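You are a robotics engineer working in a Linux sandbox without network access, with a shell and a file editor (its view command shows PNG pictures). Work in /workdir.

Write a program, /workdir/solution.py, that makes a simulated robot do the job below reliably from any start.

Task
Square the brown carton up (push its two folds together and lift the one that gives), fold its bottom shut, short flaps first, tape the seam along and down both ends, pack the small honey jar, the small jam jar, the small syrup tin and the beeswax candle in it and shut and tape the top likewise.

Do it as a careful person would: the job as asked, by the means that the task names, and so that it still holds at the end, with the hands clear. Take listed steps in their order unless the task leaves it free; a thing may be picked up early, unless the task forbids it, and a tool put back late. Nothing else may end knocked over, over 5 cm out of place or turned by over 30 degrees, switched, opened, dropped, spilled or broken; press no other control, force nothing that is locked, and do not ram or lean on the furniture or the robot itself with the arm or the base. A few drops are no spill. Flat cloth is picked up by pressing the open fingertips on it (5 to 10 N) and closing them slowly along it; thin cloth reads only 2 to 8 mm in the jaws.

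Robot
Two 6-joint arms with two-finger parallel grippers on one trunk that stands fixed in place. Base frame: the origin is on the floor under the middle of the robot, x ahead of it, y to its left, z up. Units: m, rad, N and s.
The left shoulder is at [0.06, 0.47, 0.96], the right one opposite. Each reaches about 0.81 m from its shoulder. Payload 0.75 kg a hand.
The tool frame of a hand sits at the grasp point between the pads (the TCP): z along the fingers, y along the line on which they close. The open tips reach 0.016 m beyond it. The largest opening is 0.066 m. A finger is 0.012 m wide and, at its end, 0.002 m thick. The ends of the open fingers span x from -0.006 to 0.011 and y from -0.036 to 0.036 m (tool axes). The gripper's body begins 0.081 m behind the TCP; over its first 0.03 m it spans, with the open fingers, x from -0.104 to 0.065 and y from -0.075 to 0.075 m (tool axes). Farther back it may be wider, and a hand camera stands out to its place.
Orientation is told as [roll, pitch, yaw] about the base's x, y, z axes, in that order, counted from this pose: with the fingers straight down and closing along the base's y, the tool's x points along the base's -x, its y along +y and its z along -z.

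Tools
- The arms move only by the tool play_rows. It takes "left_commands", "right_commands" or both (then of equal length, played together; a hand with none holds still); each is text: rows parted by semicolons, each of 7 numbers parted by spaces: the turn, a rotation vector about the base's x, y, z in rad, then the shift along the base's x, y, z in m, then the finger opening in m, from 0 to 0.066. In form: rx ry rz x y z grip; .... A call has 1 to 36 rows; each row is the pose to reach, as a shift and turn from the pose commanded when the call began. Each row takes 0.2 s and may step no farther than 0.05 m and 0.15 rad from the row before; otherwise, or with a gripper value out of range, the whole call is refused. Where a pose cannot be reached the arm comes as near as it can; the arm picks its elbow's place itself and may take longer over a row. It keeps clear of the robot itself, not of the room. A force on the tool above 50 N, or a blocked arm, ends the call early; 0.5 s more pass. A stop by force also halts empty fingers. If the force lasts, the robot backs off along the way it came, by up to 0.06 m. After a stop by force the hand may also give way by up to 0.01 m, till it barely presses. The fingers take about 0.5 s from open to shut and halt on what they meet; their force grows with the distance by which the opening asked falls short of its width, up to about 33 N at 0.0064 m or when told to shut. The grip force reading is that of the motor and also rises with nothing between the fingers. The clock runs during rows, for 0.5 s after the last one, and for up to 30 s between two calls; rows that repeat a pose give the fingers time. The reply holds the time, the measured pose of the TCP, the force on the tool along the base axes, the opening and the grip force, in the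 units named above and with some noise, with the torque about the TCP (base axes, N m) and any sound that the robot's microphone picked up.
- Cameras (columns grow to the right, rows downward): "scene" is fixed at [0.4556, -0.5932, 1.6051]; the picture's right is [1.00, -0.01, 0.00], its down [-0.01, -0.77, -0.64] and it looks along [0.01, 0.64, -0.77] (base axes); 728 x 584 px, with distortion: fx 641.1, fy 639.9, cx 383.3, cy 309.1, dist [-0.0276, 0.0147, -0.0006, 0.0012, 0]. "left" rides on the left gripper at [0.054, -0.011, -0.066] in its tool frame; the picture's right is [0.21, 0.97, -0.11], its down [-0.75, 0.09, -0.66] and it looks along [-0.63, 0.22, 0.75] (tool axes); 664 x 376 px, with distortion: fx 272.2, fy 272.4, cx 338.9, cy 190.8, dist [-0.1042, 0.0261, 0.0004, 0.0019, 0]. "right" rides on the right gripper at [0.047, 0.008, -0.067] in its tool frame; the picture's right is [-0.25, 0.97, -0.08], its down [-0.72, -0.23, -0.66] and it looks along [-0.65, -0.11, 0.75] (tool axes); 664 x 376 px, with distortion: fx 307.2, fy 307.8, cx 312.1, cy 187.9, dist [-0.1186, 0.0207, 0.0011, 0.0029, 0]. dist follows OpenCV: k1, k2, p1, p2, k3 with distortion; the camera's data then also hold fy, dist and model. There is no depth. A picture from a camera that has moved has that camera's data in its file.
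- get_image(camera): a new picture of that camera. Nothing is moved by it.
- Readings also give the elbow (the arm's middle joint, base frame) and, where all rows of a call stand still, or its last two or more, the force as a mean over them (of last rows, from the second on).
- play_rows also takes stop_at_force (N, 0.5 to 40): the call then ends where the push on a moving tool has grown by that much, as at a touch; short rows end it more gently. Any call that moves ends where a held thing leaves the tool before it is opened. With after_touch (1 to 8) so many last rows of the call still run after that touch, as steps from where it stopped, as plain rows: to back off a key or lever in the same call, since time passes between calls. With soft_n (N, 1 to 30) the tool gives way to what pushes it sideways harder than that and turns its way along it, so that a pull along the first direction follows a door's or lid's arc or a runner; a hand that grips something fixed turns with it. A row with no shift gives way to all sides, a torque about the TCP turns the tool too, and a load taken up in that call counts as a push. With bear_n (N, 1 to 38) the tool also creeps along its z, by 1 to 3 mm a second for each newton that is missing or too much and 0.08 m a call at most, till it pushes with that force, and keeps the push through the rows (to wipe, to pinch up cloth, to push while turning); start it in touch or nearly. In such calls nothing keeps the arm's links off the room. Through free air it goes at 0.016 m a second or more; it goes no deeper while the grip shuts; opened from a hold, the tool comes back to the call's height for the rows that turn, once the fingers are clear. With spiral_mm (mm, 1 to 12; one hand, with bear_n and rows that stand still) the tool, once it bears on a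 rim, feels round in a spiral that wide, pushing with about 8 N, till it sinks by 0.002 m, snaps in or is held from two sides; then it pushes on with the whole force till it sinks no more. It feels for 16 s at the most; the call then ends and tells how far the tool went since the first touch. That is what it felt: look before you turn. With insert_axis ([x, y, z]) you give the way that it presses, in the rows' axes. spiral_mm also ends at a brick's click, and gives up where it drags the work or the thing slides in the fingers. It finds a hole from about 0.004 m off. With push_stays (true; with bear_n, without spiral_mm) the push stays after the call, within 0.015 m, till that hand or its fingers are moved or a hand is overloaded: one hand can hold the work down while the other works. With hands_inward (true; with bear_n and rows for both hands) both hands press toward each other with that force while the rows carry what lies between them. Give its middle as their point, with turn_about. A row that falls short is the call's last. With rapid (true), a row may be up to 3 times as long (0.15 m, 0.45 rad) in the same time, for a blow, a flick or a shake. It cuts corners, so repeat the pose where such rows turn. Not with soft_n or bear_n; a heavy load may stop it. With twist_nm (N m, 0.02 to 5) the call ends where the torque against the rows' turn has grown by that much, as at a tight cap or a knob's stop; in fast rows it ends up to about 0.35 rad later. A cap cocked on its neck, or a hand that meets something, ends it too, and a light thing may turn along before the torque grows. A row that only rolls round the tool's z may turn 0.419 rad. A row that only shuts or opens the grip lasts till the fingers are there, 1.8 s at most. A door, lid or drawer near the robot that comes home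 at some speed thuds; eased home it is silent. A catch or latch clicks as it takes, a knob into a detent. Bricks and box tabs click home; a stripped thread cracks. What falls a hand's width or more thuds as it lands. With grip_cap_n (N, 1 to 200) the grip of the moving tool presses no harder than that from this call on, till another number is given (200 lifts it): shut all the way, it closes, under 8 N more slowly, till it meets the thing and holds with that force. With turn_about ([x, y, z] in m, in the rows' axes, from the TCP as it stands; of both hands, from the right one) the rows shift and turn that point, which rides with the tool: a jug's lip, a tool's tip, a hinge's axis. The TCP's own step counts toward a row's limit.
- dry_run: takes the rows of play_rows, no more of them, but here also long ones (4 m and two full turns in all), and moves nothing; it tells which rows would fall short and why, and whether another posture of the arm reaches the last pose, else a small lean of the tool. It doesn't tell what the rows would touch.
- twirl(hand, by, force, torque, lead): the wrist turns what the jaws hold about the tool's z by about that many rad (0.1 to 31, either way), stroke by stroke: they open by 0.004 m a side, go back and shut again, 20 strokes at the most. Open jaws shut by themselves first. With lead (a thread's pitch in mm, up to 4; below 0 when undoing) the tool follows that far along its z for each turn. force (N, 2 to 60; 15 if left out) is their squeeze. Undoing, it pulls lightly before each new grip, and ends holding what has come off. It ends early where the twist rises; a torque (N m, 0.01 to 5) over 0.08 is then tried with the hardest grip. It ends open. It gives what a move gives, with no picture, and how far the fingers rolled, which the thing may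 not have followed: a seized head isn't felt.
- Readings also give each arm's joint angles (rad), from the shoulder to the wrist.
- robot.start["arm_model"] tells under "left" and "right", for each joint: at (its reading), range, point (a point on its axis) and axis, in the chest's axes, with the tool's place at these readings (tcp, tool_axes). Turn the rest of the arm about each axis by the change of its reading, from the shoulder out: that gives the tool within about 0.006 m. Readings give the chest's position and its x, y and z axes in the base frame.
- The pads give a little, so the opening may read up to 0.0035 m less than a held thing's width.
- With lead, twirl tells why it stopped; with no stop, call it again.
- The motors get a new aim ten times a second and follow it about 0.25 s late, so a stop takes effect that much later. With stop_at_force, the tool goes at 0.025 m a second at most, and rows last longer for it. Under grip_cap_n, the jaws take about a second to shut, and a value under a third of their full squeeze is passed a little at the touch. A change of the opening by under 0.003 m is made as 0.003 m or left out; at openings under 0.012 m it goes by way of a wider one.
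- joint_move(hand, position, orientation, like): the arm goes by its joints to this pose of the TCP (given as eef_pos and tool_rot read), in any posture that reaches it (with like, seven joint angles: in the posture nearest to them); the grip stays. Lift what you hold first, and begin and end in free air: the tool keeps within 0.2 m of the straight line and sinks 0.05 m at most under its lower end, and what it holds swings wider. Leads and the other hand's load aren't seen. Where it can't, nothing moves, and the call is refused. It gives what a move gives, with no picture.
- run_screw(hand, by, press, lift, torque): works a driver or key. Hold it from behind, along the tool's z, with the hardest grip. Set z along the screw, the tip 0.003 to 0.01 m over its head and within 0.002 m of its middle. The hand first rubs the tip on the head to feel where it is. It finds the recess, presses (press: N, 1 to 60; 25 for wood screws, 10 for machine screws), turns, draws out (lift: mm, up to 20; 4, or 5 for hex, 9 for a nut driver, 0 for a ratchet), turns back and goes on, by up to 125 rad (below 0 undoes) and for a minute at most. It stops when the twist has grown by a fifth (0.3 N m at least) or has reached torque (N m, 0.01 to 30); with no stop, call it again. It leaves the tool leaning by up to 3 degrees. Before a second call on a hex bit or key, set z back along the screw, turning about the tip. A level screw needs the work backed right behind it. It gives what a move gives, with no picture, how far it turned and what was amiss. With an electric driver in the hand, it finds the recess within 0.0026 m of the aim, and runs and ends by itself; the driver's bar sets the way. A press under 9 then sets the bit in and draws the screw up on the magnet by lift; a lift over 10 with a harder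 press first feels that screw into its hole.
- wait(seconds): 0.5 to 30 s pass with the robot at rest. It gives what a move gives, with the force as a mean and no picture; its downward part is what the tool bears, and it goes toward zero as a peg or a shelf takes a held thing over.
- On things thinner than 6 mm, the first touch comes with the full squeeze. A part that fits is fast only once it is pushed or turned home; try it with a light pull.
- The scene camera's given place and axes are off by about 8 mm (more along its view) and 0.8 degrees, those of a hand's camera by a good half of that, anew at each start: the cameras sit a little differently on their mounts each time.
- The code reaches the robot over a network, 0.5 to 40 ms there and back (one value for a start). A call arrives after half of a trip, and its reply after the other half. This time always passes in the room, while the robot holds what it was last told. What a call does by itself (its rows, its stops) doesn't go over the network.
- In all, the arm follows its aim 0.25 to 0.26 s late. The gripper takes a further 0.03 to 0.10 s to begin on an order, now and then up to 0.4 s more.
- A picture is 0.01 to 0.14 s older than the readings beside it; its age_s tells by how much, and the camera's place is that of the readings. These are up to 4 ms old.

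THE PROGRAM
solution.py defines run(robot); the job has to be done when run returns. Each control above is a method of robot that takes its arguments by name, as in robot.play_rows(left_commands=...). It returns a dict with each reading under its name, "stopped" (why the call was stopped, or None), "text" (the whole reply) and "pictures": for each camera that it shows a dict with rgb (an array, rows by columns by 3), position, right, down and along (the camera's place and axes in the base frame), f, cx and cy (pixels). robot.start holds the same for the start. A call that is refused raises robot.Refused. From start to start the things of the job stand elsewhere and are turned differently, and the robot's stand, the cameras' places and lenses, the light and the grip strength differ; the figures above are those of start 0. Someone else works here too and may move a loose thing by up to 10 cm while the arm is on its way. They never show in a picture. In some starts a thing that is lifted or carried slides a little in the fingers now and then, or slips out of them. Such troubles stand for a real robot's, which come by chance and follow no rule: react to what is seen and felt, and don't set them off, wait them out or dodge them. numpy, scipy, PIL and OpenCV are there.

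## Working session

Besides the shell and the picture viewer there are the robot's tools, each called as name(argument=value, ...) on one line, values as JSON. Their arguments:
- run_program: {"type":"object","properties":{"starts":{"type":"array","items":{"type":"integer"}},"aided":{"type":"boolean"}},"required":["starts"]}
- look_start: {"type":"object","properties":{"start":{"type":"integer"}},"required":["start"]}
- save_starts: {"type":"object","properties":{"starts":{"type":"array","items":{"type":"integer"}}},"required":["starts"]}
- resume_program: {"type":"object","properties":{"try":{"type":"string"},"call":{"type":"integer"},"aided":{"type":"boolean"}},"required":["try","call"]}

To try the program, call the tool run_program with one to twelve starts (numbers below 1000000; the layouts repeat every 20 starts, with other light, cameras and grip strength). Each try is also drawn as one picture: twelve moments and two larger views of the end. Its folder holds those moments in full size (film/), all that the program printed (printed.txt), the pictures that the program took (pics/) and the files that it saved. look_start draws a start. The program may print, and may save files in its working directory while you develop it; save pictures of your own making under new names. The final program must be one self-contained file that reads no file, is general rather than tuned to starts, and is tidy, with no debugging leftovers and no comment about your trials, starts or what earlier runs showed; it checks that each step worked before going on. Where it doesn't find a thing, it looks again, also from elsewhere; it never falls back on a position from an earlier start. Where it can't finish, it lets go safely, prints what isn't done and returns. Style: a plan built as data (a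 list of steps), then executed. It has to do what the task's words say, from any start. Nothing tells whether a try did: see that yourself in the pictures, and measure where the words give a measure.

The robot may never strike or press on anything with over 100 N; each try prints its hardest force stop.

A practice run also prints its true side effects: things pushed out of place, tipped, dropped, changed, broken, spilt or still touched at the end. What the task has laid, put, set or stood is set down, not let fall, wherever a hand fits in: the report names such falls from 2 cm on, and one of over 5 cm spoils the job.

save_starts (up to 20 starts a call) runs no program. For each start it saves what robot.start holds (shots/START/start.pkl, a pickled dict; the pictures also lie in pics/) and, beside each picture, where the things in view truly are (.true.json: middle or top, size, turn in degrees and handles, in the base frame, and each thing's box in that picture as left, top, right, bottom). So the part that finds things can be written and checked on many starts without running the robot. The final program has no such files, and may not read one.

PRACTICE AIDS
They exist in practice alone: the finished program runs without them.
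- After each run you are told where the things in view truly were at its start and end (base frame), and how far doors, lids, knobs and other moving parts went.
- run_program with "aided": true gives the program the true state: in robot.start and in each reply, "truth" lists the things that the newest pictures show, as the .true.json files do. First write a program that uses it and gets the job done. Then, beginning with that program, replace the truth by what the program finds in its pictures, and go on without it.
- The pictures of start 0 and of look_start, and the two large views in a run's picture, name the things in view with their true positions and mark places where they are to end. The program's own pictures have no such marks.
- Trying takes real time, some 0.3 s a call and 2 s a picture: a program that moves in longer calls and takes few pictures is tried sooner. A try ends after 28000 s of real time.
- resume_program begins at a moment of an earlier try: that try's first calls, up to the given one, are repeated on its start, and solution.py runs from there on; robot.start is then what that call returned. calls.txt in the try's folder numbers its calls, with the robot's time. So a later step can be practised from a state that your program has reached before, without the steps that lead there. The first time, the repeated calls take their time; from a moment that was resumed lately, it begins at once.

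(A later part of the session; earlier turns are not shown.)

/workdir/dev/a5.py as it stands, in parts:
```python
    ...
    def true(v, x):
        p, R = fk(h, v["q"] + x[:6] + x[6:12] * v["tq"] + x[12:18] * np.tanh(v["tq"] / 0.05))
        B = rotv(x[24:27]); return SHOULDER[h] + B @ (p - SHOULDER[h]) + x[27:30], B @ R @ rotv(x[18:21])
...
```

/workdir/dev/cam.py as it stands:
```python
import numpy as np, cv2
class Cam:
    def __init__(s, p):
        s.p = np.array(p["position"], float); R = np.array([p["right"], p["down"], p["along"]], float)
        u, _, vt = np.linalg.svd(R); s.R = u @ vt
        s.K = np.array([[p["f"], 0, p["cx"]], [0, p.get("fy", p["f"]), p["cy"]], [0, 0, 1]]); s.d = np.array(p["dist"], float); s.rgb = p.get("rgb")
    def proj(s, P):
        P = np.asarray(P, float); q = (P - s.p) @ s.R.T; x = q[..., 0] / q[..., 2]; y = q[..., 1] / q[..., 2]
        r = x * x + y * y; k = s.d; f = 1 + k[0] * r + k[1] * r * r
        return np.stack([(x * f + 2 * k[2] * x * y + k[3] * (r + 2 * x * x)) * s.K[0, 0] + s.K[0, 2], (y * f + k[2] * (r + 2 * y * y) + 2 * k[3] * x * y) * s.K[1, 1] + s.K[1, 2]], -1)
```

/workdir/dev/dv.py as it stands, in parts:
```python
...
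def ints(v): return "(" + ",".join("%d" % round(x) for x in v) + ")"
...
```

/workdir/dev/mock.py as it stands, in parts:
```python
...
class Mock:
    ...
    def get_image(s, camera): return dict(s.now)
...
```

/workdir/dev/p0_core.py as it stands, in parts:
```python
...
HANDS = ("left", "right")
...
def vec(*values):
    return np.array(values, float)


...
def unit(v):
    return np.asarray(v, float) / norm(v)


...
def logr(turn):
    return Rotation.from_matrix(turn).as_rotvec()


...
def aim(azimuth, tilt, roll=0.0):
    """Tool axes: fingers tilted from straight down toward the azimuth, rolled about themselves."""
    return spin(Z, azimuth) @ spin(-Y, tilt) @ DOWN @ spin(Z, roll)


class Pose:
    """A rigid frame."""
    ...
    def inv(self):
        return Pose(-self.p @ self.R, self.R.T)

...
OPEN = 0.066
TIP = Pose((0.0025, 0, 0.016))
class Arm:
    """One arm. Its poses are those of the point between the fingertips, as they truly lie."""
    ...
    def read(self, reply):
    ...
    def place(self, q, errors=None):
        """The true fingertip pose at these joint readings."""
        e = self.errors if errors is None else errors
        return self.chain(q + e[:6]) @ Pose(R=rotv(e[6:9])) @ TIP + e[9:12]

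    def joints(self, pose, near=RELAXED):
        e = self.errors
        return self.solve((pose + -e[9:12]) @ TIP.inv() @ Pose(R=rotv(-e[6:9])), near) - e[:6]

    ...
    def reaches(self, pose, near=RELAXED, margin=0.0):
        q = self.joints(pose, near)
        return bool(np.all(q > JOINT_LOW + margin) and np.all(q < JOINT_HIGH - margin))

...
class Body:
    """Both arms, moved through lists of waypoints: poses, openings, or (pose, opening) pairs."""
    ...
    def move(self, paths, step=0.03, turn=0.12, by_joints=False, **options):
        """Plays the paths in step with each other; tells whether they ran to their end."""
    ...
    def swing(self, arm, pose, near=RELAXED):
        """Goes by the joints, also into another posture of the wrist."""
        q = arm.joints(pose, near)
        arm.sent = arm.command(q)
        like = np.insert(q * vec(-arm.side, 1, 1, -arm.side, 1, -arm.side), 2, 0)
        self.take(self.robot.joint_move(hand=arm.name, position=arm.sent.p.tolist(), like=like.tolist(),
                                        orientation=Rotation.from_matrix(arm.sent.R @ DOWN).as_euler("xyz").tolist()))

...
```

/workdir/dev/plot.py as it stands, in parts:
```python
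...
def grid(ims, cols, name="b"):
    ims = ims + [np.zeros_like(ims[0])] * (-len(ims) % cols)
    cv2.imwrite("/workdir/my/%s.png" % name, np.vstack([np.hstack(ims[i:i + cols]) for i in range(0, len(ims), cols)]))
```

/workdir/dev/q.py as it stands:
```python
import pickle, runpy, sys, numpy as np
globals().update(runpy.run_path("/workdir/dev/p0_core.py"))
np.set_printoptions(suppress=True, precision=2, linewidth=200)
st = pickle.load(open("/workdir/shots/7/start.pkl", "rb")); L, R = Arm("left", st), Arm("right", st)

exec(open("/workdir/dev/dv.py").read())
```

resume_program(try="031_start7", call=32, aided=true)

```text
start 7: the program ran to its end; ended at 97 s after 16 calls; force stops 0; side effects: gift carton front bottom is still touched; gift carton back bottom is still touched; picture: runs/051_start7/film.png
truly, at the start (base frame, m): brown carton middle [0.435, 0.008, 0.743], turned -102.0 degrees; small honey jar middle [0.351, 0.247, 0.775], turned -174.0 degrees; brown carton inside top [0.392, 0.017, 0.829], turned -102.0 degrees; small jam jar middle [0.483, 0.26, 0.772], turned 170.0 degrees; small syrup tin middle [0.303, -0.389, 0.776], turned 125.0 degrees; beeswax candle middle [0.565, -0.293, 0.77], turned 32.0 degrees; brown carton left bottom flap middle [0.354, 0.061, 0.75], turned to 0.0 degrees (shut 90.0, open 0.0); brown carton front bottom flap middle [0.343, 0.027, 0.743], turned to 0.0 degrees (shut 90.0, open 0.0); brown carton left wall middle [0.442, 0.042, 0.75], turned to 2.0 degrees (shut 90.0, open 0.0); brown carton back bottom flap middle [0.308, -0.139, 0.752], turned to 0.0 degrees (shut 90.0, open 0.0); brown carton right bottom flap middle [0.305, -0.174, 0.746], turned to -0.0 degrees (shut 90.0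, open 0.0); brown carton back wall middle [0.4, -0.158, 0.752], turned to 178.0 degrees (shut 90.0, open 0.0); brown carton left top flap middle [0.53, 0.024, 0.75], turned to 0.0 degrees (shut 90.0, open 0.0); brown carton right wall middle [0.393, -0.193, 0.746], turned to 2.0 degrees (shut 90.0, open 0.0); brown carton front top flap middle [0.527, -0.011, 0.743], turned to 0.0 degrees (shut 90.0, open 0.0); brown carton back top flap middle [0.492, -0.178, 0.752], turned to 0.0 degrees (shut 90.0, open 0.0)
truly, at the end (base frame, m): brown carton middle [0.4, -0.103, 0.877], turned -43.0 degrees; small honey jar middle [0.379, 0.451, 0.775], turned -140.0 degrees; small jam jar middle [0.5, 0.451, 0.772], turned -167.0 degrees; small syrup tin middle [0.303, -0.389, 0.776], turned 125.0 degrees; beeswax candle middle [0.663, -0.357, 0.77], turned 23.0 degrees; brown carton front bottom flap middle [0.401, -0.102, 0.971], turned to 2.0 degrees (shut 90.0, open 0.0); brown carton back bottom flap middle [0.517, 0.022, 0.971], turned to 3.2 degrees (shut 90.0, open 0.0); brown carton left bottom flap middle [0.391, 0.024, 0.956], turned to 42.1 degrees (shut 90.0, open 0.0); brown carton back wall middle [0.518, 0.024, 0.877], turned to 90.4 degrees (shut 90.0, open 0.0); brown carton right bottom flap middle [0.524, -0.099, 0.951], turned to 51.3 degrees (shut 90.0, open 0.0); brown carton left wall middle [0.37, 0.044, 0.877], turned to 89.6 degrees (shut 90.0, open 0.0); brown carton front top flap middle [0.399, -0.103, 0.784], turned to -0.2 degrees (shut 90.0, open 0.0); brown carton right wall middle [0.548, -0.122, 0.877], turned to 89.6 degrees (shut 90.0, open 0.0); brown carton back top flap middle [0.518, 0.024, 0.784], turned to 0.2 degrees (shut 90.0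, open 0.0); brown carton left top flap middle [0.37, 0.044, 0.787], turned to -0.0 degrees (shut 90.0, open 0.0); brown carton right top flap middle [0.548, -0.122, 0.787], turned to 0.0 degrees (shut 90.0, open 0.0)
truly, parts that move: brown carton left bottom flap turns from 90 (shut) to 0 (open) degrees: 0 at the start, 0 to 79.3 on the way, 42.1 at the end; brown carton front bottom flap turns from 90 (shut) to 0 (open) degrees: 0 at the start, -14.5 to 2.9 on the way, 2 at the end; brown carton left wall turns from 90 (shut) to 0 (open) degrees: 2 at the start, 2 to 135 on the way, 89.6 at the end; brown carton back bottom flap turns from 90 (shut) to 0 (open) degrees: 0 at the start, -27.5 to 3.3 on the way, 3.2 at the end; brown carton right bottom flap turns from 90 (shut) to 0 (open) degrees: -0 at the start, -0 to 103 on the way, 51.3 at the end; brown carton back wall turns from 90 (shut) to 0 (open) degrees: 178 at the start, 45 to 178 on the way, 90.4 at the end; brown carton left top flap turns from 90 (shut) to 0 (open) degrees: 0 at the start, 0 to 0 on the way, -0 at the end; brown carton right wall turns from 90 (shut) to 0 (open) degrees: 2 at the start, 2 to 135 on the way, 89.6 at the end
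resumed 031_start7 0.0003
turn kb=-28 fb=-4 lb=77 lw=87 rb=85 C(-94,-127,0) y-48 t90
112 kb=-17 fb=-3 lb=79 lw=88 rb=103 C(-97,-122,0) y-50 t90
up kb=-13 fb=-3 lb=42 lw=83 rb=51 C(-109,-120,0) y-55 t90
MARK short t=86.3
ready kb=-13 fb=-3 lb=42 lw=83 rb=51 C(-87,9,0) y-55 t90
s10 L(95,2,115) e(15,2,-5) F(11,-19,2) R(-83,1,118) e(-3,1,-3) F(-16,-4,-3) kb=3 fb=3 lb=42 lw=90 rb=51 C(-80,-20,0) y-50 t90
s20 L(104,4,116) e(36,4,-2) F(18,-16,5) R(-75,2,113) e(-7,2,-5) F(-25,-4,-2) kb=3 fb=3 lb=42 lw=90 rb=51 C(-72,-24,0) y-48 t90
s30 L(115,6,116) e(59,6,2) F(26,-13,5) R(-64,3,108) e(-8,3,-6) F(-29,-5,-2) kb=3 fb=3 lb=42 lw=90 rb=51 C(-59,-26,0) y-46 t90
s40 L(125,8,116) e(79,8,9) F(29,-9,7) R(-55,1,100) e(-9,1,-7) F(-30,-7,-1) kb=3 fb=3 lb=42 lw=90 rb=51 C(-48,-30,0) y-45 t90
TEXT stopped in row 3 (left hand): the arm was blocked (hand on something outside); the commanded pose is now the measured one
s50 L(134,10,117) e(0,0,0) F(-1,9,-2) R(-48,0,90) e(0,0,0) F(6,1,1) kb=3 fb=2 lb=42 lw=90 rb=51 C(-38,-34,0) y-43 t90
```

```bash
cd /workdir/dev
cat lay.py; cat plot.py | head -30; python3 - <<'E'
import json
d=json.load(open('/workdir/shots/0/pics/000_scene.true.json'))
print([ (t['name']) for t in d['things']]); print([k for k in d])
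print([t for t in d['things'] if 'leaf' in t['name'] or 'table' in t['name']])
E
ls ../my | head -50
```

```text
import sys; sys.path.insert(0,'/workdir/dev')
from cam import *; from base import *
import pickle, json
def truth(s):
    T={}
    for c in ['scene','left','right']:
        for t in json.load(open(f'/workdir/shots/{s}/pics/000_{c}.true.json'))['things']: T[t['name']]=t
    return T
def cframe(T):
    a=np.array(T['brown carton back wall']['pivot']); b=np.array(T['brown carton left wall']['centre'])
    ey=unit((b-a)*[1,1,0]); ex=np.cross(ey,Z); o=a+ey*0.29; o[2]=a[2]-0.0095
    return o,np.column_stack([ex,ey,Z])
if __name__=='__main__':
  ims=[]
  for s in range(20):
    T=truth(s); o,R=cframe(T)
    print(s,o.round(3),round(deg(math.atan2(R[1,0],R[0,0]))),*[((np.array(T[n]['centre'])-o)@R)[:2].round(3) for n in T if 'small' in n or 'candle' in n])
    C=Cam(pickle.load(open(f'/workdir/shots/{s}/start.pkl','rb'))['pictures']['scene'])
    u,v=np.meshgrid(np.arange(390),np.arange(240))
    P=np.stack([0.95-v/300,0.6-u/300,np.full(u.shape,o[2])],-1)
    m=C.proj(P).astype(np.float32)
    im=cv2.remap(C.rgb[...,::-1],m[...,0],m[...,1],cv2.INTER_CUBIC)
    for x in (0.2,0.4,0.6,0.8):
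        for y in (-0.4,-0.2,0,0.2,0.4): cv2.circle(im,(int((0.6-y)*300),int((0.95-x)*300)),3 if (x,y)==(0.4,0) else 1,(255,255,0),-1)
    cv2.putText(im,str(s),(4,14),0,0.5,(0,255,255),1)
    ims.append(im)
  cv2.imwrite('/workdir/my/b.png',np.vstack([np.hstack(ims[i:i+4]) for i in range(0,20,4)]))
import numpy as np, cv2
def scatter(series, title="", w=400, h=280, lines=False):
    im = np.full((h, w, 3), 255, np.uint8); A = np.vstack([np.column_stack(s) for s in series]); lo, hi = A.min(0), A.max(0); hi = np.maximum(hi, lo + 1e-9)
    f = lambda x, y: (int(10 + (x - lo[0]) / (hi[0] - lo[0]) * (w - 20)), int(h - 10 - (y - lo[1]) / (hi[1] - lo[1]) * (h - 40)))
    cv2.line(im, f(lo[0], 0), f(hi[0], 0), (200,) * 3); cv2.line(im, f(0, lo[1]), f(0, hi[1]), (200,) * 3)
    for s, c in zip(series, [(200, 0, 0), (0, 0, 220), (0, 150, 0), (0, 150, 220), (200, 0, 200), (0, 0, 0)]):
        P = [f(x, y) for x, y in zip(*s)]
        for p in P: cv2.circle(im, p, 2, c, -1)
        if lines: cv2.polylines(im, [np.array(P)], False, c)
    cv2.putText(im, "%s x[%.3g,%.3g] y[%.3g,%.3g]" % (title, lo[0], hi[0], lo[1], hi[1]), (4, 14), 0, 0.42, (0, 0, 0)); cv2.rectangle(im, (0, 0), (w - 1, h - 1), (0, 0, 0))
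    return im
def grid(ims, cols, name="b"):
    ims = ims + [np.zeros_like(ims[0])] * (-len(ims) % cols)
    cv2.imwrite("/workdir/my/%s.png" % name, np.vstack([np.hstack(ims[i:i + cols]) for i in range(0, len(ims), cols)]))
['brown carton', 'small honey jar', 'brown carton inside', 'small jam jar', 'small syrup tin', 'beeswax candle', 'brown carton back bottom flap', 'brown carton right bottom flap', 'brown carton left bottom flap', 'brown carton front bottom flap', 'brown carton left wall', 'brown carton back wall', 'brown carton right wall', 'brown carton left top flap', 'brown carton front top flap', 'brown carton back top flap']
['time_s', 'things']
[]
a.png
b.png
err7.pkl
gun.png
leaf.png
m0.png
m12.png
m18.png
m6.png
s0.png
```

```bash
cd /workdir/dev; python3 lay.py > /dev/null; cat cam.py
```

```text
import numpy as np, cv2
class Cam:
    def __init__(s, p):
        s.p = np.array(p["position"], float); R = np.array([p["right"], p["down"], p["along"]], float)
        u, _, vt = np.linalg.svd(R); s.R = u @ vt
        s.K = np.array([[p["f"], 0, p["cx"]], [0, p.get("fy", p["f"]), p["cy"]], [0, 0, 1]]); s.d = np.array(p["dist"], float); s.rgb = p.get("rgb")
    def proj(s, P):
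        P = np.asarray(P, float); q = (P - s.p) @ s.R.T; x = q[..., 0] / q[..., 2]; y = q[..., 1] / q[..., 2]
        r = x * x + y * y; k = s.d; f = 1 + k[0] * r + k[1] * r * r
        return np.stack([(x * f + 2 * k[2] * x * y + k[3] * (r + 2 * x * x)) * s.K[0, 0] + s.K[0, 2], (y * f + k[2] * (r + 2 * y * y) + 2 * k[3] * x * y) * s.K[1, 1] + s.K[1, 2]], -1)
```

View /workdir/my/b.png

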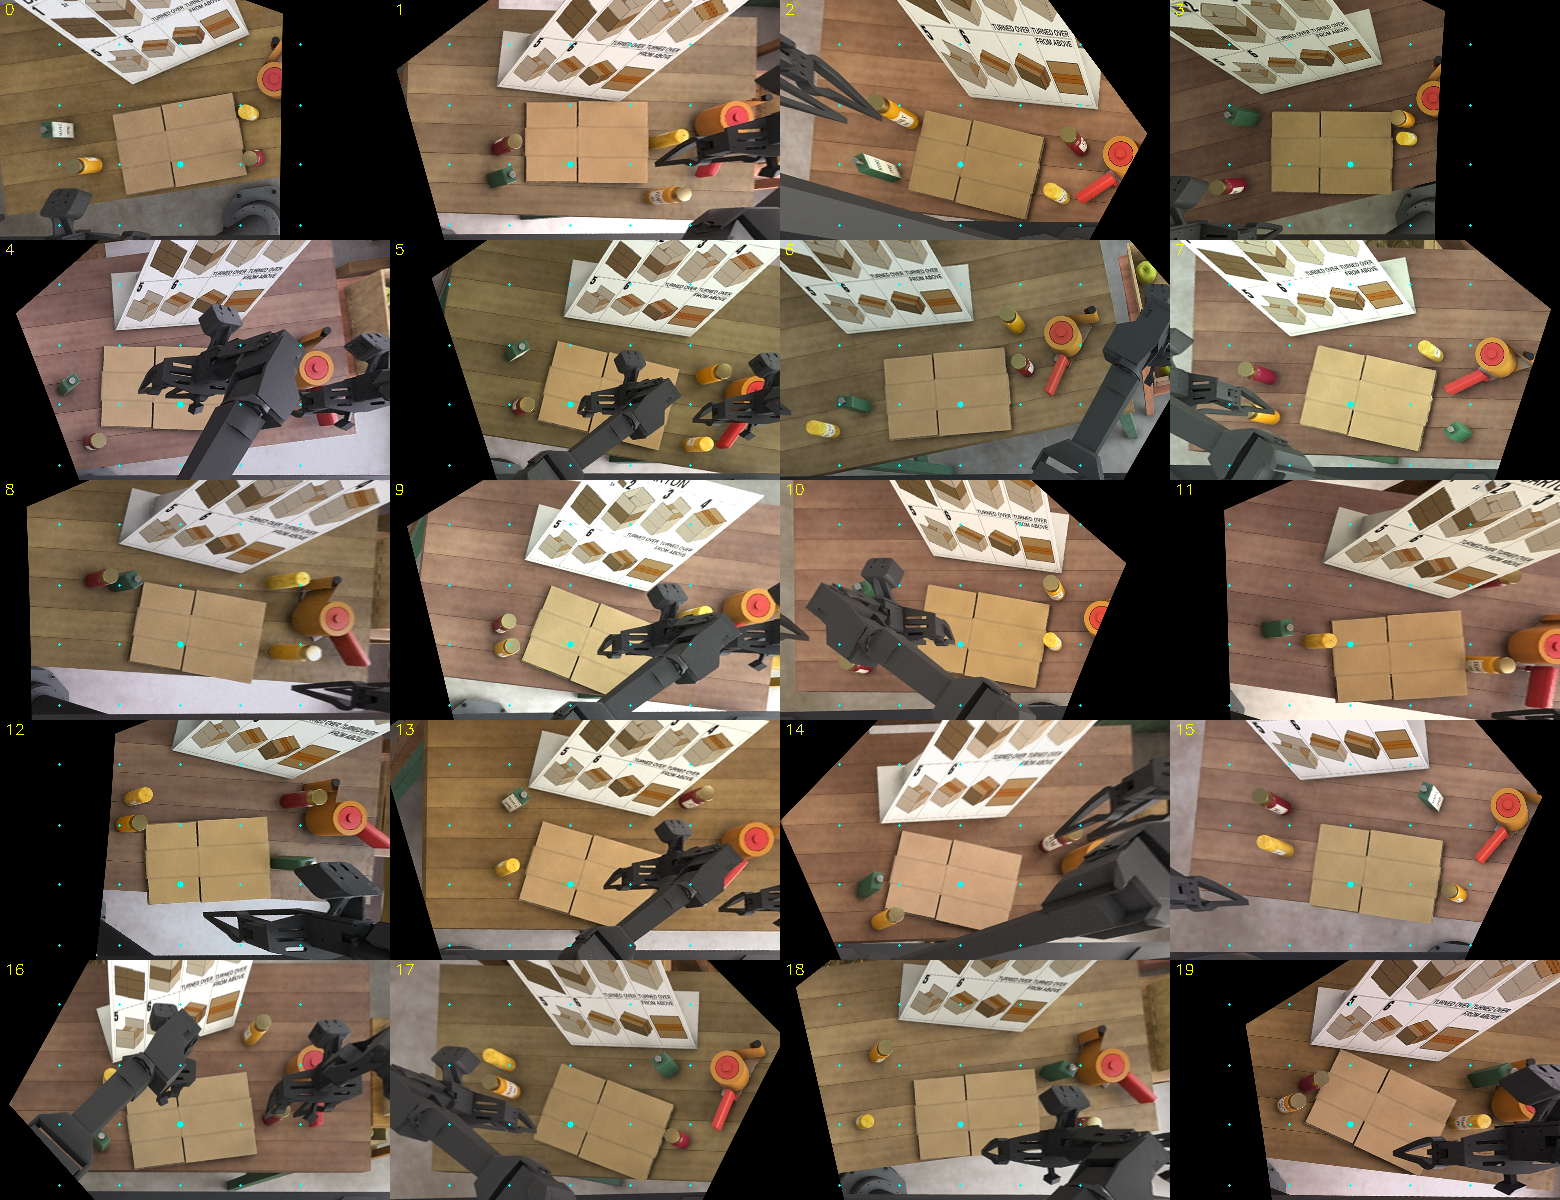

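```bash
cd /workdir/dev; cat a4.py a5.py a6.py | cut -c1-220; python3 - <<'E'
import pickle,numpy as np
for s in range(20):
    d=pickle.load(open(f'/workdir/shots/{s}/start.pkl','rb'))
    p=d['pictures']
    print(s,*[ "%s %dx%d f%.0f k%.2f"%(c[0],p[c]['rgb'].shape[1],p[c]['rgb'].shape[0],p[c]['f'],p[c]['dist'][0]) for c in p], np.round(d['left_eef_pos'],2), np.round(d['right_eef_pos'],2))
print([k for k in p['left']])
E
```

```text
from base import *; from plot import *; import pickle, copy, itertools
from cam import Cam
from scipy.optimize import least_squares, minimize
from scipy.ndimage import map_coordinates as mc
L = pickle.load(open("/workdir/runs/006_start7/log.pkl", "rb"))
T = {}
for e in L: T.update(tdict(e))
o, F = flat_frame(T)
def seg(a, b, n=25): 
    a, b = np.array(a), np.array(b); return [(a + (b - a) * t, unit(b - a)) for t in np.linspace(0.05, 0.95, n)]
S = seg((-.1355, -.287, .012), (-.1355, -.053, .012), 30) + seg((-.1355, -.047, .003), (-.1355, .117, .003)) + seg((-.135, .119, .004), (.135, .119, .004), 30) + seg((.1355, .117, .003), (.1355, -.047, .003)) + seg((.135
P = o + np.array([s[0] for s in S]) @ F.T; N = np.cross(np.array([s[1] for s in S]), -Z) @ F.T
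def moved(C, tcp, x):
    D = copy.copy(C); R = rotv(x[:3]); D.p = tcp + R @ (C.p - tcp) + x[3:6]; D.R = C.R @ R.T; return D
out = []; ims = []
for e in L:
    if e["cam"] == "scene" or e["tag"]: continue
    C = Cam(e["pic"]); h = e["cam"]; tcp = np.array(e["read"][h + "_eef_pos"]); I = cv2.GaussianBlur(C.rgb.astype(np.float32), (0, 0), 0.8)
    gb = (I[..., 1] - I[..., 2]) / (I.sum(2) + 20); m = ((gb > 0.052) & (gb < 0.16) & (I[..., 1] > 110) & (I[..., 1] > 0.76 * I[..., 0])).astype(np.float32)
    dark = cv2.dilate(((I[..., 0] - I[..., 2] < 18) & (I.max(2) < 125)).astype(np.uint8), np.ones((7, 7)))
    def score(x, M, d):
        D = moved(C, tcp, np.r_[x, 0, 0, 0]); ok = ((P - D.p) @ D.R[2]) > 0.55 * np.linalg.norm(P - D.p, axis=1)
        a, b = D.proj(P[ok] - N[ok] * d), D.proj(P[ok] + N[ok] * d)
        return -(mc(M, a.T[::-1], order=1) - mc(M, b.T[::-1], order=1, mode="nearest")).clip(0).sum()
    M = cv2.GaussianBlur(m, (0, 0), 3); g = np.radians(np.arange(-8, 9, 2))
    x = min(itertools.product(g, g, g), key=lambda x: score(np.array(x), M, 0.01)); x = np.r_[x, 0, 0, 0]
    for rng in (10, 6, 3, 3):
        D = moved(C, tcp, x); a = D.proj(P); t = D.proj(P + np.cross(N, Z) * 1e-3) - a; n = np.c_[t[:, 1], -t[:, 0]]; n /= np.linalg.norm(n, axis=1)[:, None]; n *= np.sign(((D.proj(P + N * 1e-3) - a) * n).sum(1))[:, None
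        k = np.arange(-rng, rng + .1, .25); q = a[:, None] + n[:, None] * k[:, None]
        G = mc(I[..., 1], (q - n[:, None]).transpose(2, 0, 1)[::-1], order=1) - mc(I[..., 1], (q + n[:, None]).transpose(2, 0, 1)[::-1], order=1)
        j = G.argmax(1); z = q[np.arange(len(j)), j]
        ok = (G.max(1) > 12) & (mc(dark, z.T[::-1], order=0, cval=1) == 0) & (mc(m, (z - 4 * n).T[::-1], order=0) > 0) & (z > 4).all(1) & (z < [659, 371]).all(1) & (((P - D.p) @ D.R[2]) > 0.55 * np.linalg.norm(P - D.p, a
        r = least_squares(lambda x: np.r_[((moved(C, tcp, x).proj(P[ok]) - z[ok]) * n[ok]).sum(1), x[3:] / 0.005, x[:3] / 0.1], x, loss="soft_l1", x_scale=0.01); x = r.x
    im = C.rgb[..., ::-1].copy(); im[m > 0] = im[m > 0] // 2 + np.uint8([100, 0, 0])
    for u, g in zip(a, ok):
        if np.abs(u).max() < 2000: cv2.circle(im, tuple(u.round().astype(int)), 2, (0, 255, 0) if g else (0, 0, 255), -1)
    ims.append(cv2.resize(im, (442, 250)))
    sd = np.sqrt(np.diag(np.linalg.inv(r.jac.T @ r.jac)))
    out.append(dict(h=h, x=x, sd=sd, read=e["read"], n=ok.sum(), rms=np.sqrt(np.mean(r.fun ** 2)), cam={k: v for k, v in e["pic"].items() if k != "rgb"}, obs=(P[ok], z[ok], n[ok])))
pickle.dump(out, open("/workdir/my/err7.pkl", "wb"))
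for h in HANDS:
  for d in out:
    if d["h"] == h and d["sd"][3:].max() < 0.003:
        R = Rot.from_euler("xyz", d["read"][h + "_tool_rot"]).as_matrix() @ DOWN; q = joints(h, d["read"]); A = rotv(Z * q[0])
        print(h[0], d["n"], "%.1f" % d["rms"], q.round(1), "arm", np.degrees(d["x"][:3] @ A).round(1), (d["x"][3:] @ A * 1000).round(0), "tool", np.degrees(d["x"][:3] @ R).round(1), (d["x"][3:] @ R * 1000).round(0))
grid(ims[:6],3)
exec(open("a4.py").read().split("out = []")[0])
import sys
S += seg((-.13, -.053, .012), (-.055, -.053, .012), 10)[::1] + seg((.055, -.053, .012), (.13, -.053, .012), 10)
P = o + np.array([s[0] for s in S]) @ F.T; N = np.cross(np.array([s[1] for s in S]), -Z) @ F.T
def torque(h, q):
    def U(q):
        p, R = fk(h, q); B = rotv(Y * (q[1] + q[2]))[2, 2]; e = math.cos(q[1] + CRANK) * UPPER
        return 9.81 * (0.8 * e * 0.7 + 0.75 * (e + 0.13 * B) + 0.72 * (p + R @ vec(-0.02, 0, -0.11))[2])
    return np.array([-(U(q + d * 1e-4) - U(q)) / 1e-4 for d in np.eye(6)])
def obs(v, D, rng):
    I, m, dark = v["I"], v["m"], v["dark"]
    a = D.proj(P); t = D.proj(P + np.cross(N, Z) * 1e-3) - a; n = np.c_[t[:, 1], -t[:, 0]]; n /= np.linalg.norm(n, axis=1)[:, None]; n *= np.sign(((D.proj(P + N * 1e-3) - a) * n).sum(1))[:, None]
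    k = np.arange(-rng, rng + .1, .25); q = a[:, None] + n[:, None] * k[:, None]
    G = mc(I, (q - n[:, None]).transpose(2, 0, 1)[::-1], order=1) - mc(I, (q + n[:, None]).transpose(2, 0, 1)[::-1], order=1)
    j = G.argmax(1); z = q[np.arange(len(j)), j]
    ok = (G.max(1) > 12) & (mc(dark, z.T[::-1], order=0, cval=1) == 0) & (mc(m, (z - 4 * n).T[::-1], order=0) > 0) & (z > 4).all(1) & (z < [659, 371]).all(1) & (((P - D.p) @ D.R[2]) > 0.55 * np.linalg.norm(P - D.p, axis=
    return P[ok], z[ok], n[ok]
for h in HANDS:
    V = []
    for e in L:
        if e["cam"] != h: continue
        C = Cam(e["pic"]); I = cv2.GaussianBlur(C.rgb.astype(np.float32), (0, 0), 0.8); r = e["read"]
        gb = (I[..., 1] - I[..., 2]) / (I.sum(2) + 20); m = ((gb > 0.052) & (gb < 0.16) & (I[..., 1] > 110) & (I[..., 1] > 0.76 * I[..., 0])).astype(np.float32)
        dark = cv2.dilate(((I[..., 0] - I[..., 2] < 18) & (I.max(2) < 125)).astype(np.uint8), np.ones((7, 7)))
        p = np.array(r[h + "_eef_pos"]); R = Rot.from_euler("xyz", r[h + "_tool_rot"]).as_matrix() @ DOWN; q = ik(h, p, R, joints(h, r))
        V.append(dict(C=C, I=I[..., 1].copy(), m=m, dark=dark, p=p, R=R, q=q, tq=torque(h, q)))
    def true(v, x):
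        p, R = fk(h, v["q"] + x[:6] + x[6:12] * v["tq"] + x[12:18] * np.tanh(v["tq"] / 0.05))
        B = rotv(x[24:27]); return SHOULDER[h] + B @ (p - SHOULDER[h]) + x[27:30], B @ R @ rotv(x[18:21])
    def cam(v, x):
        p, R = true(v, x); D = copy.copy(v["C"]); M = R @ v["R"].T; D.p = p + M @ (D.p - v["p"]) + R @ x[21:24]; D.R = D.R @ M.T; return D
    x = np.zeros(30); x[18:21] = np.radians([1.5, -2, -5] if h == "left" else [-4, 1.6, -3]); 
    def solve(x, sig):
        f = lambda x: np.concatenate([((cam(v, x).proj(ob[0]) - ob[1]) * ob[2]).sum(1) for v, ob in zip(V, O)] + [x / sig])
        r = least_squares(f, x * (sig > 1e-5), loss="cauchy", x_scale=sig); return r.x, r
    full = np.r_[[.05] * 6, [.02] * 6, [.01] * 6, [.1] * 3, [.005] * 3, [.02] * 3, [.02] * 3]
    for rng in (20, 12, 8, 4, 3):
        O = [obs(v, cam(v, x), rng) for v in V]; x, r = solve(x, full)
    for name, keep in dict(full=range(30), tool=[*range(18, 24), 27, 28, 29], tooljo=[*range(6), *range(18, 24)], jo=[*range(6), 21, 22, 23], tooljoflex=[*range(12), *range(18, 24)], tooljoplay=[*range(6), *range(12, 24)
        sig = np.full(30, 1e-7); sig[list(keep)] = full[list(keep)]; y, r = solve(x, sig)
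        d = np.array([true(v, y)[0] - v["p"] for v in V]) * 1000
        print(h, name, len(r.fun), "cost %.0f" % r.cost, "jo", np.degrees(y[:6]).round(1), "flex", np.degrees(y[7:12]).round(1), "play", np.degrees(y[13:18]).round(1), "tool", np.degrees(y[18:21]).round(1), (y[21:24] * 1
from base import *; from plot import *; import pickle
J = pickle.load(open("/workdir/runs/006_start7/J.pkl", "rb"))
exec("def torque" + open("a5.py").read().split("def torque")[1].split("def obs")[0])
def jac(h, q):
    p, R = fk(h, q); return np.array([np.r_[(a - p), logr(b @ R.T)] / 1e-5 for a, b in (fk(h, q + d * 1e-5) for d in np.eye(6))]).T
for h in HANDS:
    DQ = []; TQ = []; G = []; JJ = []
    for k, tg, r in J:
        q = joints(h, r); p = np.array(r[h + "_eef_pos"]); R = Rot.from_euler("xyz", r[h + "_tool_rot"]).as_matrix() @ DOWN
        q = ik(h, p, R, q); DQ.append(q - ik(h, *tg[h], q)); JJ.append(jac(h, q)); TQ.append(JJ[-1].T @ np.r_[r[h + "_contact_force"], r[h + "_moment"]]); G.append(torque(h, q))
    DQ, TQ, G, JJ = map(np.array, (DQ, TQ, G, JJ))
    for j in range(6):
        A = np.c_[TQ[:, j], G[:, 1:], np.ones(len(G))]; c = np.linalg.lstsq(A, DQ[:, j], rcond=None)[0]
        print(h, j, "tq", np.percentile(TQ[:, j], [3, 97]).round(2), "kp %.0f" % (1 / c[0]), c[1:].round(4), "sd %.4f -> %.4f" % (DQ[:, j].std(), (A @ c - DQ[:, j]).std()))
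    E = np.einsum("nij,nj->ni", JJ, DQ)
    A = np.concatenate([JJ * TQ[:, None, :], (JJ * G[:, None, :])[:, :, 1:]], 2)
    for nm, sl in (("pos", slice(0, 3)), ("rot", slice(3, 6))):
        a = A[:, sl].reshape(-1, 11); c = np.linalg.lstsq(a, E[:, sl].ravel(), rcond=1e-4)[0]
        print(nm, (1 / c[:6]).round(0), c[6:].round(4), (a @ c - E[:, sl].ravel()).reshape(-1, 3).std(0).round(4))
0 s 728x584 f641 k-0.03 r 664x376 f307 k-0.12 l 664x376 f272 k-0.10 [0.31 0.16 1.09] [ 0.27 -0.1   1.06]
1 s 728x584 f749 k-0.02 r 664x376 f293 k-0.07 l 664x376 f282 k-0.09 [0.33 0.13 1.05] [ 0.27 -0.1   1.08]
2 s 728x584 f663 k-0.01 r 664x376 f273 k-0.12 l 664x376 f252 k-0.11 [0.34 0.1  1.03] [ 0.32 -0.14  1.  ]
3 s 728x584 f596 k-0.07 r 664x376 f296 k-0.07 l 664x376 f261 k-0.10 [0.38 0.35 1.02] [ 0.29 -0.02  1.04]
4 s 728x584 f640 k-0.05 r 664x376 f297 k-0.10 l 664x376 f274 k-0.04 [0.37 0.26 1.02] [ 0.34 -0.08  0.98]
5 s 728x584 f756 k-0.05 r 664x376 f248 k-0.04 l 664x376 f281 k-0.11 [0.34 0.08 0.98] [ 0.32 -0.16  1.04]
6 s 728x584 f563 k-0.07 r 664x376 f237 k-0.06 l 664x376 f274 k-0.12 [0.3  0.19 1.09] [ 0.38 -0.65  1.06]
7 s 728x584 f742 k0.00 r 664x376 f254 k-0.06 l 664x376 f310 k-0.12 [0.33 0.13 1.01] [ 0.27 -0.1   1.06]
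8 s 728x584 f764 k-0.04 r 664x376 f309 k-0.05 l 664x376 f267 k-0.07 [0.32 0.15 1.05] [ 0.32 -0.15  1.02]
9 s 728x584 f756 k-0.02 r 664x376 f259 k-0.06 l 664x376 f261 k-0.12 [0.33 0.12 1.04] [ 0.33 -0.12  1.05]
10 s 728x584 f640 k-0.07 r 664x376 f255 k-0.07 l 664x376 f292 k-0.07 [0.32 0.14 1.06] [ 0.33 -0.13  1.01]
11 s 728x584 f772 k-0.02 r 664x376 f269 k-0.09 l 664x376 f237 k-0.06 [0.28 0.09 1.06] [ 0.3  -0.19  1.1 ]
12 s 728x584 f632 k-0.07 r 664x376 f258 k-0.10 l 664x376 f247 k-0.12 [0.39 0.14 0.97] [ 0.35 -0.23  1.09]
13 s 728x584 f756 k-0.00 r 664x376 f284 k-0.09 l 664x376 f292 k-0.09 [0.32 0.14 1.06] [ 0.27 -0.11  1.08]
14 s 728x584 f764 k-0.04 r 664x376 f252 k-0.08 l 664x376 f291 k-0.10 [0.31 0.17 1.09] [ 0.34 -0.11  1.  ]
15 s 728x584 f612 k0.00 r 664x376 f310 k-0.09 l 664x376 f240 k-0.11 [0.33 0.12 1.  ] [ 0.27 -0.11  1.08]
16 s 728x584 f563 k-0.01 r 664x376 f264 k-0.11 l 664x376 f234 k-0.11 [0.38 0.19 0.99] [ 0.33 -0.13  1.01]
17 s 728x584 f764 k-0.06 r 664x376 f262 k-0.12 l 664x376 f246 k-0.04 [0.34 0.11 1.03] [ 0.32 -0.16  1.04]
18 s 728x584 f535 k-0.01 r 664x376 f292 k-0.04 l 664x376 f279 k-0.08 [0.33 0.13 1.02] [ 0.33 -0.14  1.01]
19 s 728x584 f667 k-0.05 r 664x376 f280 k-0.07 l 664x376 f274 k-0.05 [0.32 0.15 1.01] [ 0.33 -0.13  1.02]
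['position', 'right', 'down', 'along', 'f', 'cx', 'cy', 'fy', 'dist', 'model', 'age_s', 'rgb']
```

```bash
cd /workdir/dev
python3 - <<'E'
exec(open('q.py').read())
ims=[]
for s in range(20):
    d=pickle.load(open(f'/workdir/shots/{s}/start.pkl','rb'))
    o=[]
    for h in HANDS:
        a=Arm(h,d); p=d['pictures'][h]; T=a.reading.inv()
        o+=[ints(T@p['position']*1000), ints(T.R@p['along']*100), ints(T.R@p['right']*100)]
        if s%3==0: ims.append(cv2.resize(p['rgb'][...,::-1],(332,188)))
    if s<8: print(s,*o)
from plot import grid; grid(ims,4)
E
```

```text
0 (54,-10,-66) (-63,22,75) (21,97,-11) (48,7,-66) (-65,-11,75) (-25,97,-8)
1 (50,-18,-68) (-60,14,79) (25,97,2) (52,15,-65) (-61,-20,77) (-33,95,-1)
2 (56,-12,-69) (-62,17,76) (26,97,-1) (54,13,-70) (-61,-10,79) (-19,98,-1)
3 (58,-18,-70) (-49,18,85) (28,96,-4) (46,15,-66) (-65,-11,75) (-18,98,-1)
4 (51,-8,-68) (-64,15,75) (27,96,3) (54,17,-68) (-53,-15,84) (-34,94,-4)
5 (52,-11,-69) (-54,16,83) (22,97,-5) (54,11,-68) (-52,-19,83) (-34,94,1)
6 (51,-19,-69) (-58,12,81) (15,99,-4) (52,18,-66) (-64,-13,76) (-29,96,-7)
7 (48,-15,-69) (-58,22,78) (37,93,1) (52,19,-68) (-62,-20,76) (-25,97,5)
```

View /workdir/my/b.png

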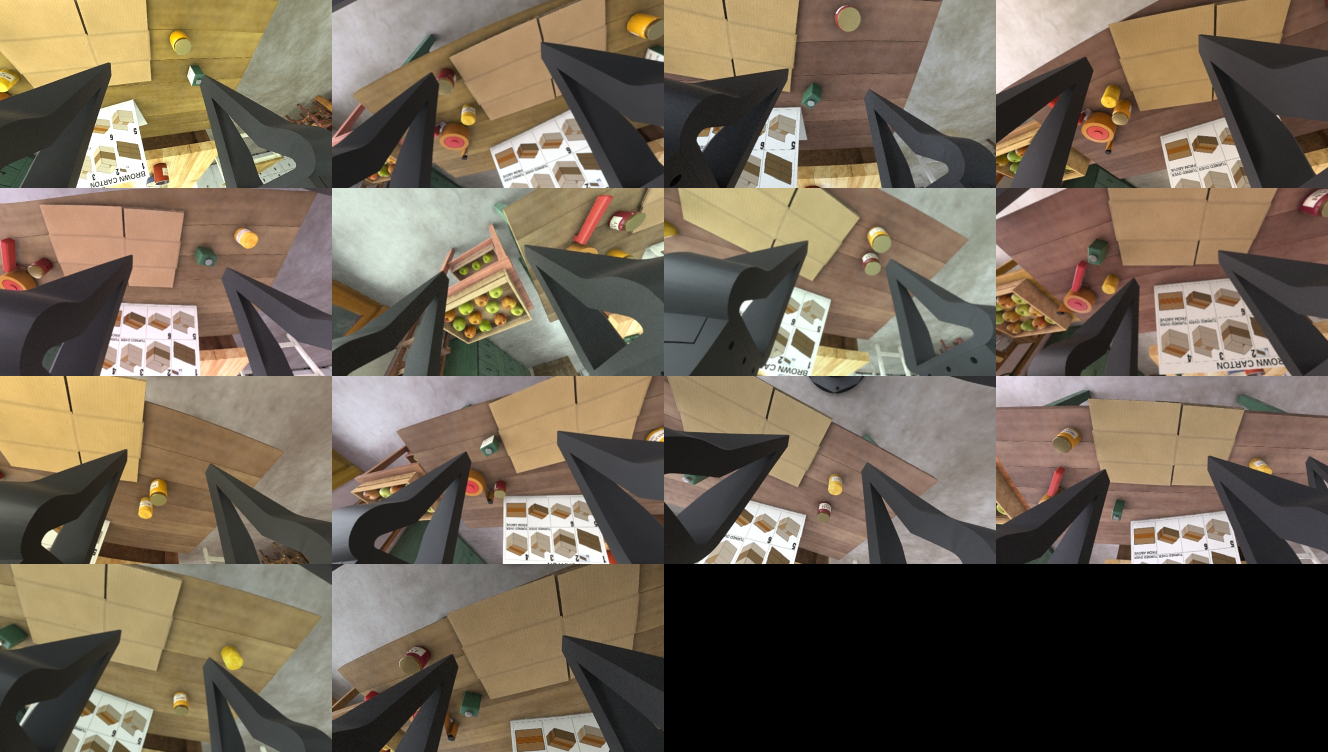

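```bash
cd /workdir/dev; cat > sv.py <<'E'
exec(open('q.py').read())
import itertools
rng=np.random.default_rng(0)
CAM=TIP.inv()@vec(0.052,-0.013,-0.068)
T=vec(0.43,-0.01,0.745)
pts=np.array([T+(a*.135,b*.205,0) for a in np.linspace(-1,1,9) for b in np.linspace(-1,1,13) if max(abs(a),abs(b))>.99])
def vis(P):
    d=(pts-P@CAM)@P.R; a=np.degrees(np.arctan2(-d[:,0],d[:,2])); l=np.degrees(np.arctan2(d[:,1],np.hypot(d[:,0],d[:,2])))-10
    return ((a>4)&(abs(l)<45)&((a<30)|(abs(l)<14)&(a<70))).mean()
def jac(q,pt):
    A=L.place(q)@Pose(pt); J=[]
    for d in np.eye(12)*1e-5:
        B=L.place(q,d)@Pose(pt); J.append(np.r_[B.p-A.p,logr(B.R@A.R.T)]/1e-5)
    return np.array(J).T,A
C=[]
for az,t,r,D in itertools.product(range(-150,50,20),(0,15,30,45,60),range(-180,180,45),(0.28,0.36)):
    A=aim(az,t,r); P=Pose(T-A@unit(vec(-.42,.17,.9))*D-A@CAM,A); P.p=P.p.round(2)
    q=L.joints(P)
    if L.reaches(P,margin=0.12) and q[4]>0.35 and abs(q[3])<2.2 and P.p[2]>0.9 and P.p[0]<0.54 and P.p[0]>0.25 and vis(P)>0.4: 
        J,A=jac(q,CAM); H=np.zeros((6,22)); H[:,:12]=J; H[:3,12:15]=A.R; H[3:,15:18]=A.R; H[:3,18:21]=np.eye(3); H[:,21]=np.r_[np.cross(Z,A.p-T),Z]
        C.append((P,(az,t,r),q,H/np.r_[[.002]*3,[.005]*3][:,None]))
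print(len(C))
W=[jac(L.joints(Pose((x,y,z),aim(az,t,r))),(0,0,0))[0][:3] for x,y,z,az,t,r in [(.42,.2,.74,-90,42,-90),(.42,.1,.85,-90,90,-90),(.42,.1,.85,-90,80,0),(.38,0,.93,-60,30,0),(.47,0,.95,-65,38,0),(.42,-.05,.84,-50,45,0),(.5,.3,.78,-20,10,0),(.3,.4,.78,0,0,90)]]
I=np.diag(1/np.r_[[.02]*6,[.04]*3,[.003]*3,[.0015]*3,[.005]*3,[1]*4]**2); S=[]
f=lambda I:(lambda V:np.sqrt(np.mean([np.trace(w@V@w.T) for w in W])))(np.linalg.inv(I)[:12,:12])
def rel(I):
    V=np.linalg.inv(I); return np.sqrt(np.mean([np.trace((lambda w:w@V@w.T)(np.c_[w,np.zeros((3,6)),-np.eye(3),np.zeros(3)])) for w in W]))
for i in range(9):
    c=min(C,key=lambda c:rel(I+c[3].T@c[3])); C=[k for k in C if k is not c]; I=I+c[3].T@c[3]; print(c[0].p,c[1],c[2],"%.2f %.1f %.1f"%(vis(c[0]),f(I)*1e3,rel(I)*1e3))
E
python3 sv.py
```

```text
151
[0.38 0.02 1.  ] (30, 30, -180) [-1.15  0.82  0.54  0.54  1.81  1.59] 0.55 17.1 34.1
[0.34 0.12 0.95] (-70, 60, -135) [-0.67 -0.01  2.32 -1.86  0.49 -0.16] 0.47 12.2 25.9
[ 0.4  -0.03  0.92] (-110, 15, -135) [-0.89  0.94  0.51 -0.22  1.56 -1.34] 0.42 12.0 25.2
[0.32 0.11 0.95] (-30, 60, -180) [-1.22  0.01  2.31  1.72  0.6   0.99] 0.72 11.8 24.9
[0.33 0.17 0.91] (-90, 60, -90) [-0.39  0.15  2.3  -1.49  0.93  0.74] 0.57 11.8 24.8
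[ 0.29 -0.07  0.95] (10, 60, -135) [-1.49  0.92  0.77  1.04  1.59  2.2 ] 0.50 11.7 24.8
[0.47 0.19 0.91] (-130, 60, -90) [-0.25  0.85  1.04 -0.92  1.77  0.51] 0.62 11.7 24.7
[0.31 0.12 0.94] (-10, 45, 135) [-1.28  0.09  2.05  0.98  0.86  0.64] 0.57 11.7 24.7
[0.27 0.03 0.95] (-50, 45, -90) [-1.23  0.08  2.03  0.73  0.38 -2.53] 0.60 11.7 24.7
```

```bash
cd /workdir/dev; sed -i 's/\[1\]\*4\]/[1]*3,.002]/' sv.py; python3 sv.py
```

```text
151
[0.33 0.17 0.91] (-90, 60, -90) [-0.39  0.15  2.3  -1.49  0.93  0.74] 0.57 16.6 29.7
[0.31 0.12 0.94] (-10, 45, 135) [-1.28  0.09  2.05  0.98  0.86  0.64] 0.57 7.4 13.8
[0.46 0.06 0.91] (-50, 0, 90) [-0.8   0.92  0.55  0.    1.67  1.64] 0.42 6.4 12.6
[0.28 0.03 0.95] (-30, 60, -135) [-1.4   0.19  2.05  1.5   0.73  1.91] 0.47 6.2 12.2
[0.53 0.12 0.95] (-110, 60, -180) [-0.31  0.86  0.89 -1.05  1.51 -1.4 ] 0.65 5.9 11.9
[ 0.26 -0.09  0.93] (-10, 30, -45) [-1.4   0.75  0.88  0.5   1.34 -2.08] 0.62 5.8 11.7
[0.34 0.12 0.95] (-70, 60, -135) [-0.67 -0.01  2.32 -1.86  0.49 -0.16] 0.47 5.7 11.5
[0.34 0.16 0.93] (-30, 30, 90) [-0.95 -0.02  2.09  0.36  0.62  0.9 ] 0.60 5.7 11.4
[0.47 0.19 0.91] (-130, 60, -90) [-0.25  0.85  1.04 -0.92  1.77  0.51] 0.62 5.7 11.3
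```

```bash
cd /workdir/dev; sed -i 's/-np.eye(3),np.zeros(3)/np.eye(3),np.zeros(3)/' sv.py; python3 sv.py
```

```text
151
[0.41 0.06 0.91] (-90, 45, -135) [-0.63  0.41  1.68 -0.95  0.78 -0.8 ] 0.42 16.7 7.9
[0.27 0.07 0.94] (10, 45, 135) [-1.43  0.36  1.65  0.83  1.29  0.44] 0.57 8.7 4.2
[0.53 0.15 0.93] (-90, 30, 90) [-0.43  0.6   1.16 -0.51  1.2   2.86] 0.42 6.9 3.0
[0.33 0.17 0.91] (-90, 60, -90) [-0.39  0.15  2.3  -1.49  0.93  0.74] 0.57 6.4 2.6
[ 0.39 -0.06  0.91] (-30, 15, -90) [-1.06  0.93  0.56  0.13  1.43 -2.11] 0.42 6.1 2.3
[0.47 0.19 0.91] (-130, 60, -90) [-0.25  0.85  1.04 -0.92  1.77  0.51] 0.62 6.0 2.1
[ 0.29 -0.07  0.95] (10, 60, -135) [-1.49  0.92  0.77  1.04  1.59  2.2 ] 0.50 5.9 1.9
[0.4  0.18 0.93] (-50, 30, 90) [-0.66  0.05  2.   -0.19  0.58  1.92] 0.57 5.8 1.8
[0.53 0.12 0.95] (-110, 60, -180) [-0.31  0.86  0.89 -1.05  1.51 -1.4 ] 0.65 5.8 1.7
```

```bash
cd /workdir/dev; cat > e30.py <<'E'
CARTON_VIEWS = ((0.53, 0.15, 0.94, -90, 30, 90), (0.40, 0.18, 0.94, -50, 30, 90), (0.27, 0.07, 0.95, 10, 45, 135),
                (0.33, 0.17, 0.93, -90, 60, -90), (0.47, 0.19, 0.93, -130, 60, -90), (0.41, 0.07, 0.93, -90, 45, -135),
                (0.39, -0.02, 0.94, -30, 15, -90))
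SIDE_VIEWS = ((0.27, 0.40, 1.03, 0, 0, 0), (0.40, 0.40, 1.03, 0, 0, 0), (0.52, 0.40, 1.03, 0, 5, 0), (0.57, 0.42, 1.03, 0, 20, 0),
              (0.47, 0.32, 1.03, -90, 0, 0), (0.47, 0.48, 1.03, -90, 0, 0), (0.47, 0.63, 1.03, -90, 0, 0))
def run(robot):
    z = dict(left=np.zeros(12), right=np.zeros(12))
    b = Body(robot); L, R = b.arms; log = []
    P = lambda a, v: Pose((v[0], v[1] * a.side, v[2]), aim(v[3] * a.side, v[4], v[5] * a.side))
    def pic(cam):
        r = robot.get_image(camera=cam); log.append(dict(cam=cam, pic=r["pictures"][cam], truth=r.get("truth"), read={k: v for k, v in b.reply.items() if k not in ("pictures", "text", "truth")}, keys=list(r)))
    for a in b.arms: b.swing(a, P(a, SIDE_VIEWS[0]))
    pic("scene")
    for near, far in ((L, R), (R, L)):
        for u, v in zip(CARTON_VIEWS, SIDE_VIEWS):
            b.move({near: [(P(near, u), OPEN)] * 2, far: [(P(far, v), OPEN)] * 2}, by_joints=True, step=0.045, turn=0.14)
            pic("left"); pic("right")
        b.move({a: [P(a, (0.25, 0.6, 1.05, 30, 0, 0))] for a in b.arms}, by_joints=True, step=0.045, turn=0.14); pic("scene")
    b.move({a: [P(a, (0.45, 0.25, 0.95, -30, 0, 0)), 0.0, 0.0, 0.0] for a in b.arms}, by_joints=True, step=0.045, turn=0.14); pic("left"); pic("right")
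    import pickle; pickle.dump(log, open("log.pkl", "wb"))
E
./mk p0_core.py e30.py; for s in 0 3 6; do python3 mock.py $s; done
```

```text
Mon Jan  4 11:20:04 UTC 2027
mock ok, 62 s, min wrist 0.61
mock ok, 62 s, min wrist 0.61
mock ok, 62 s, min wrist 0.61
```

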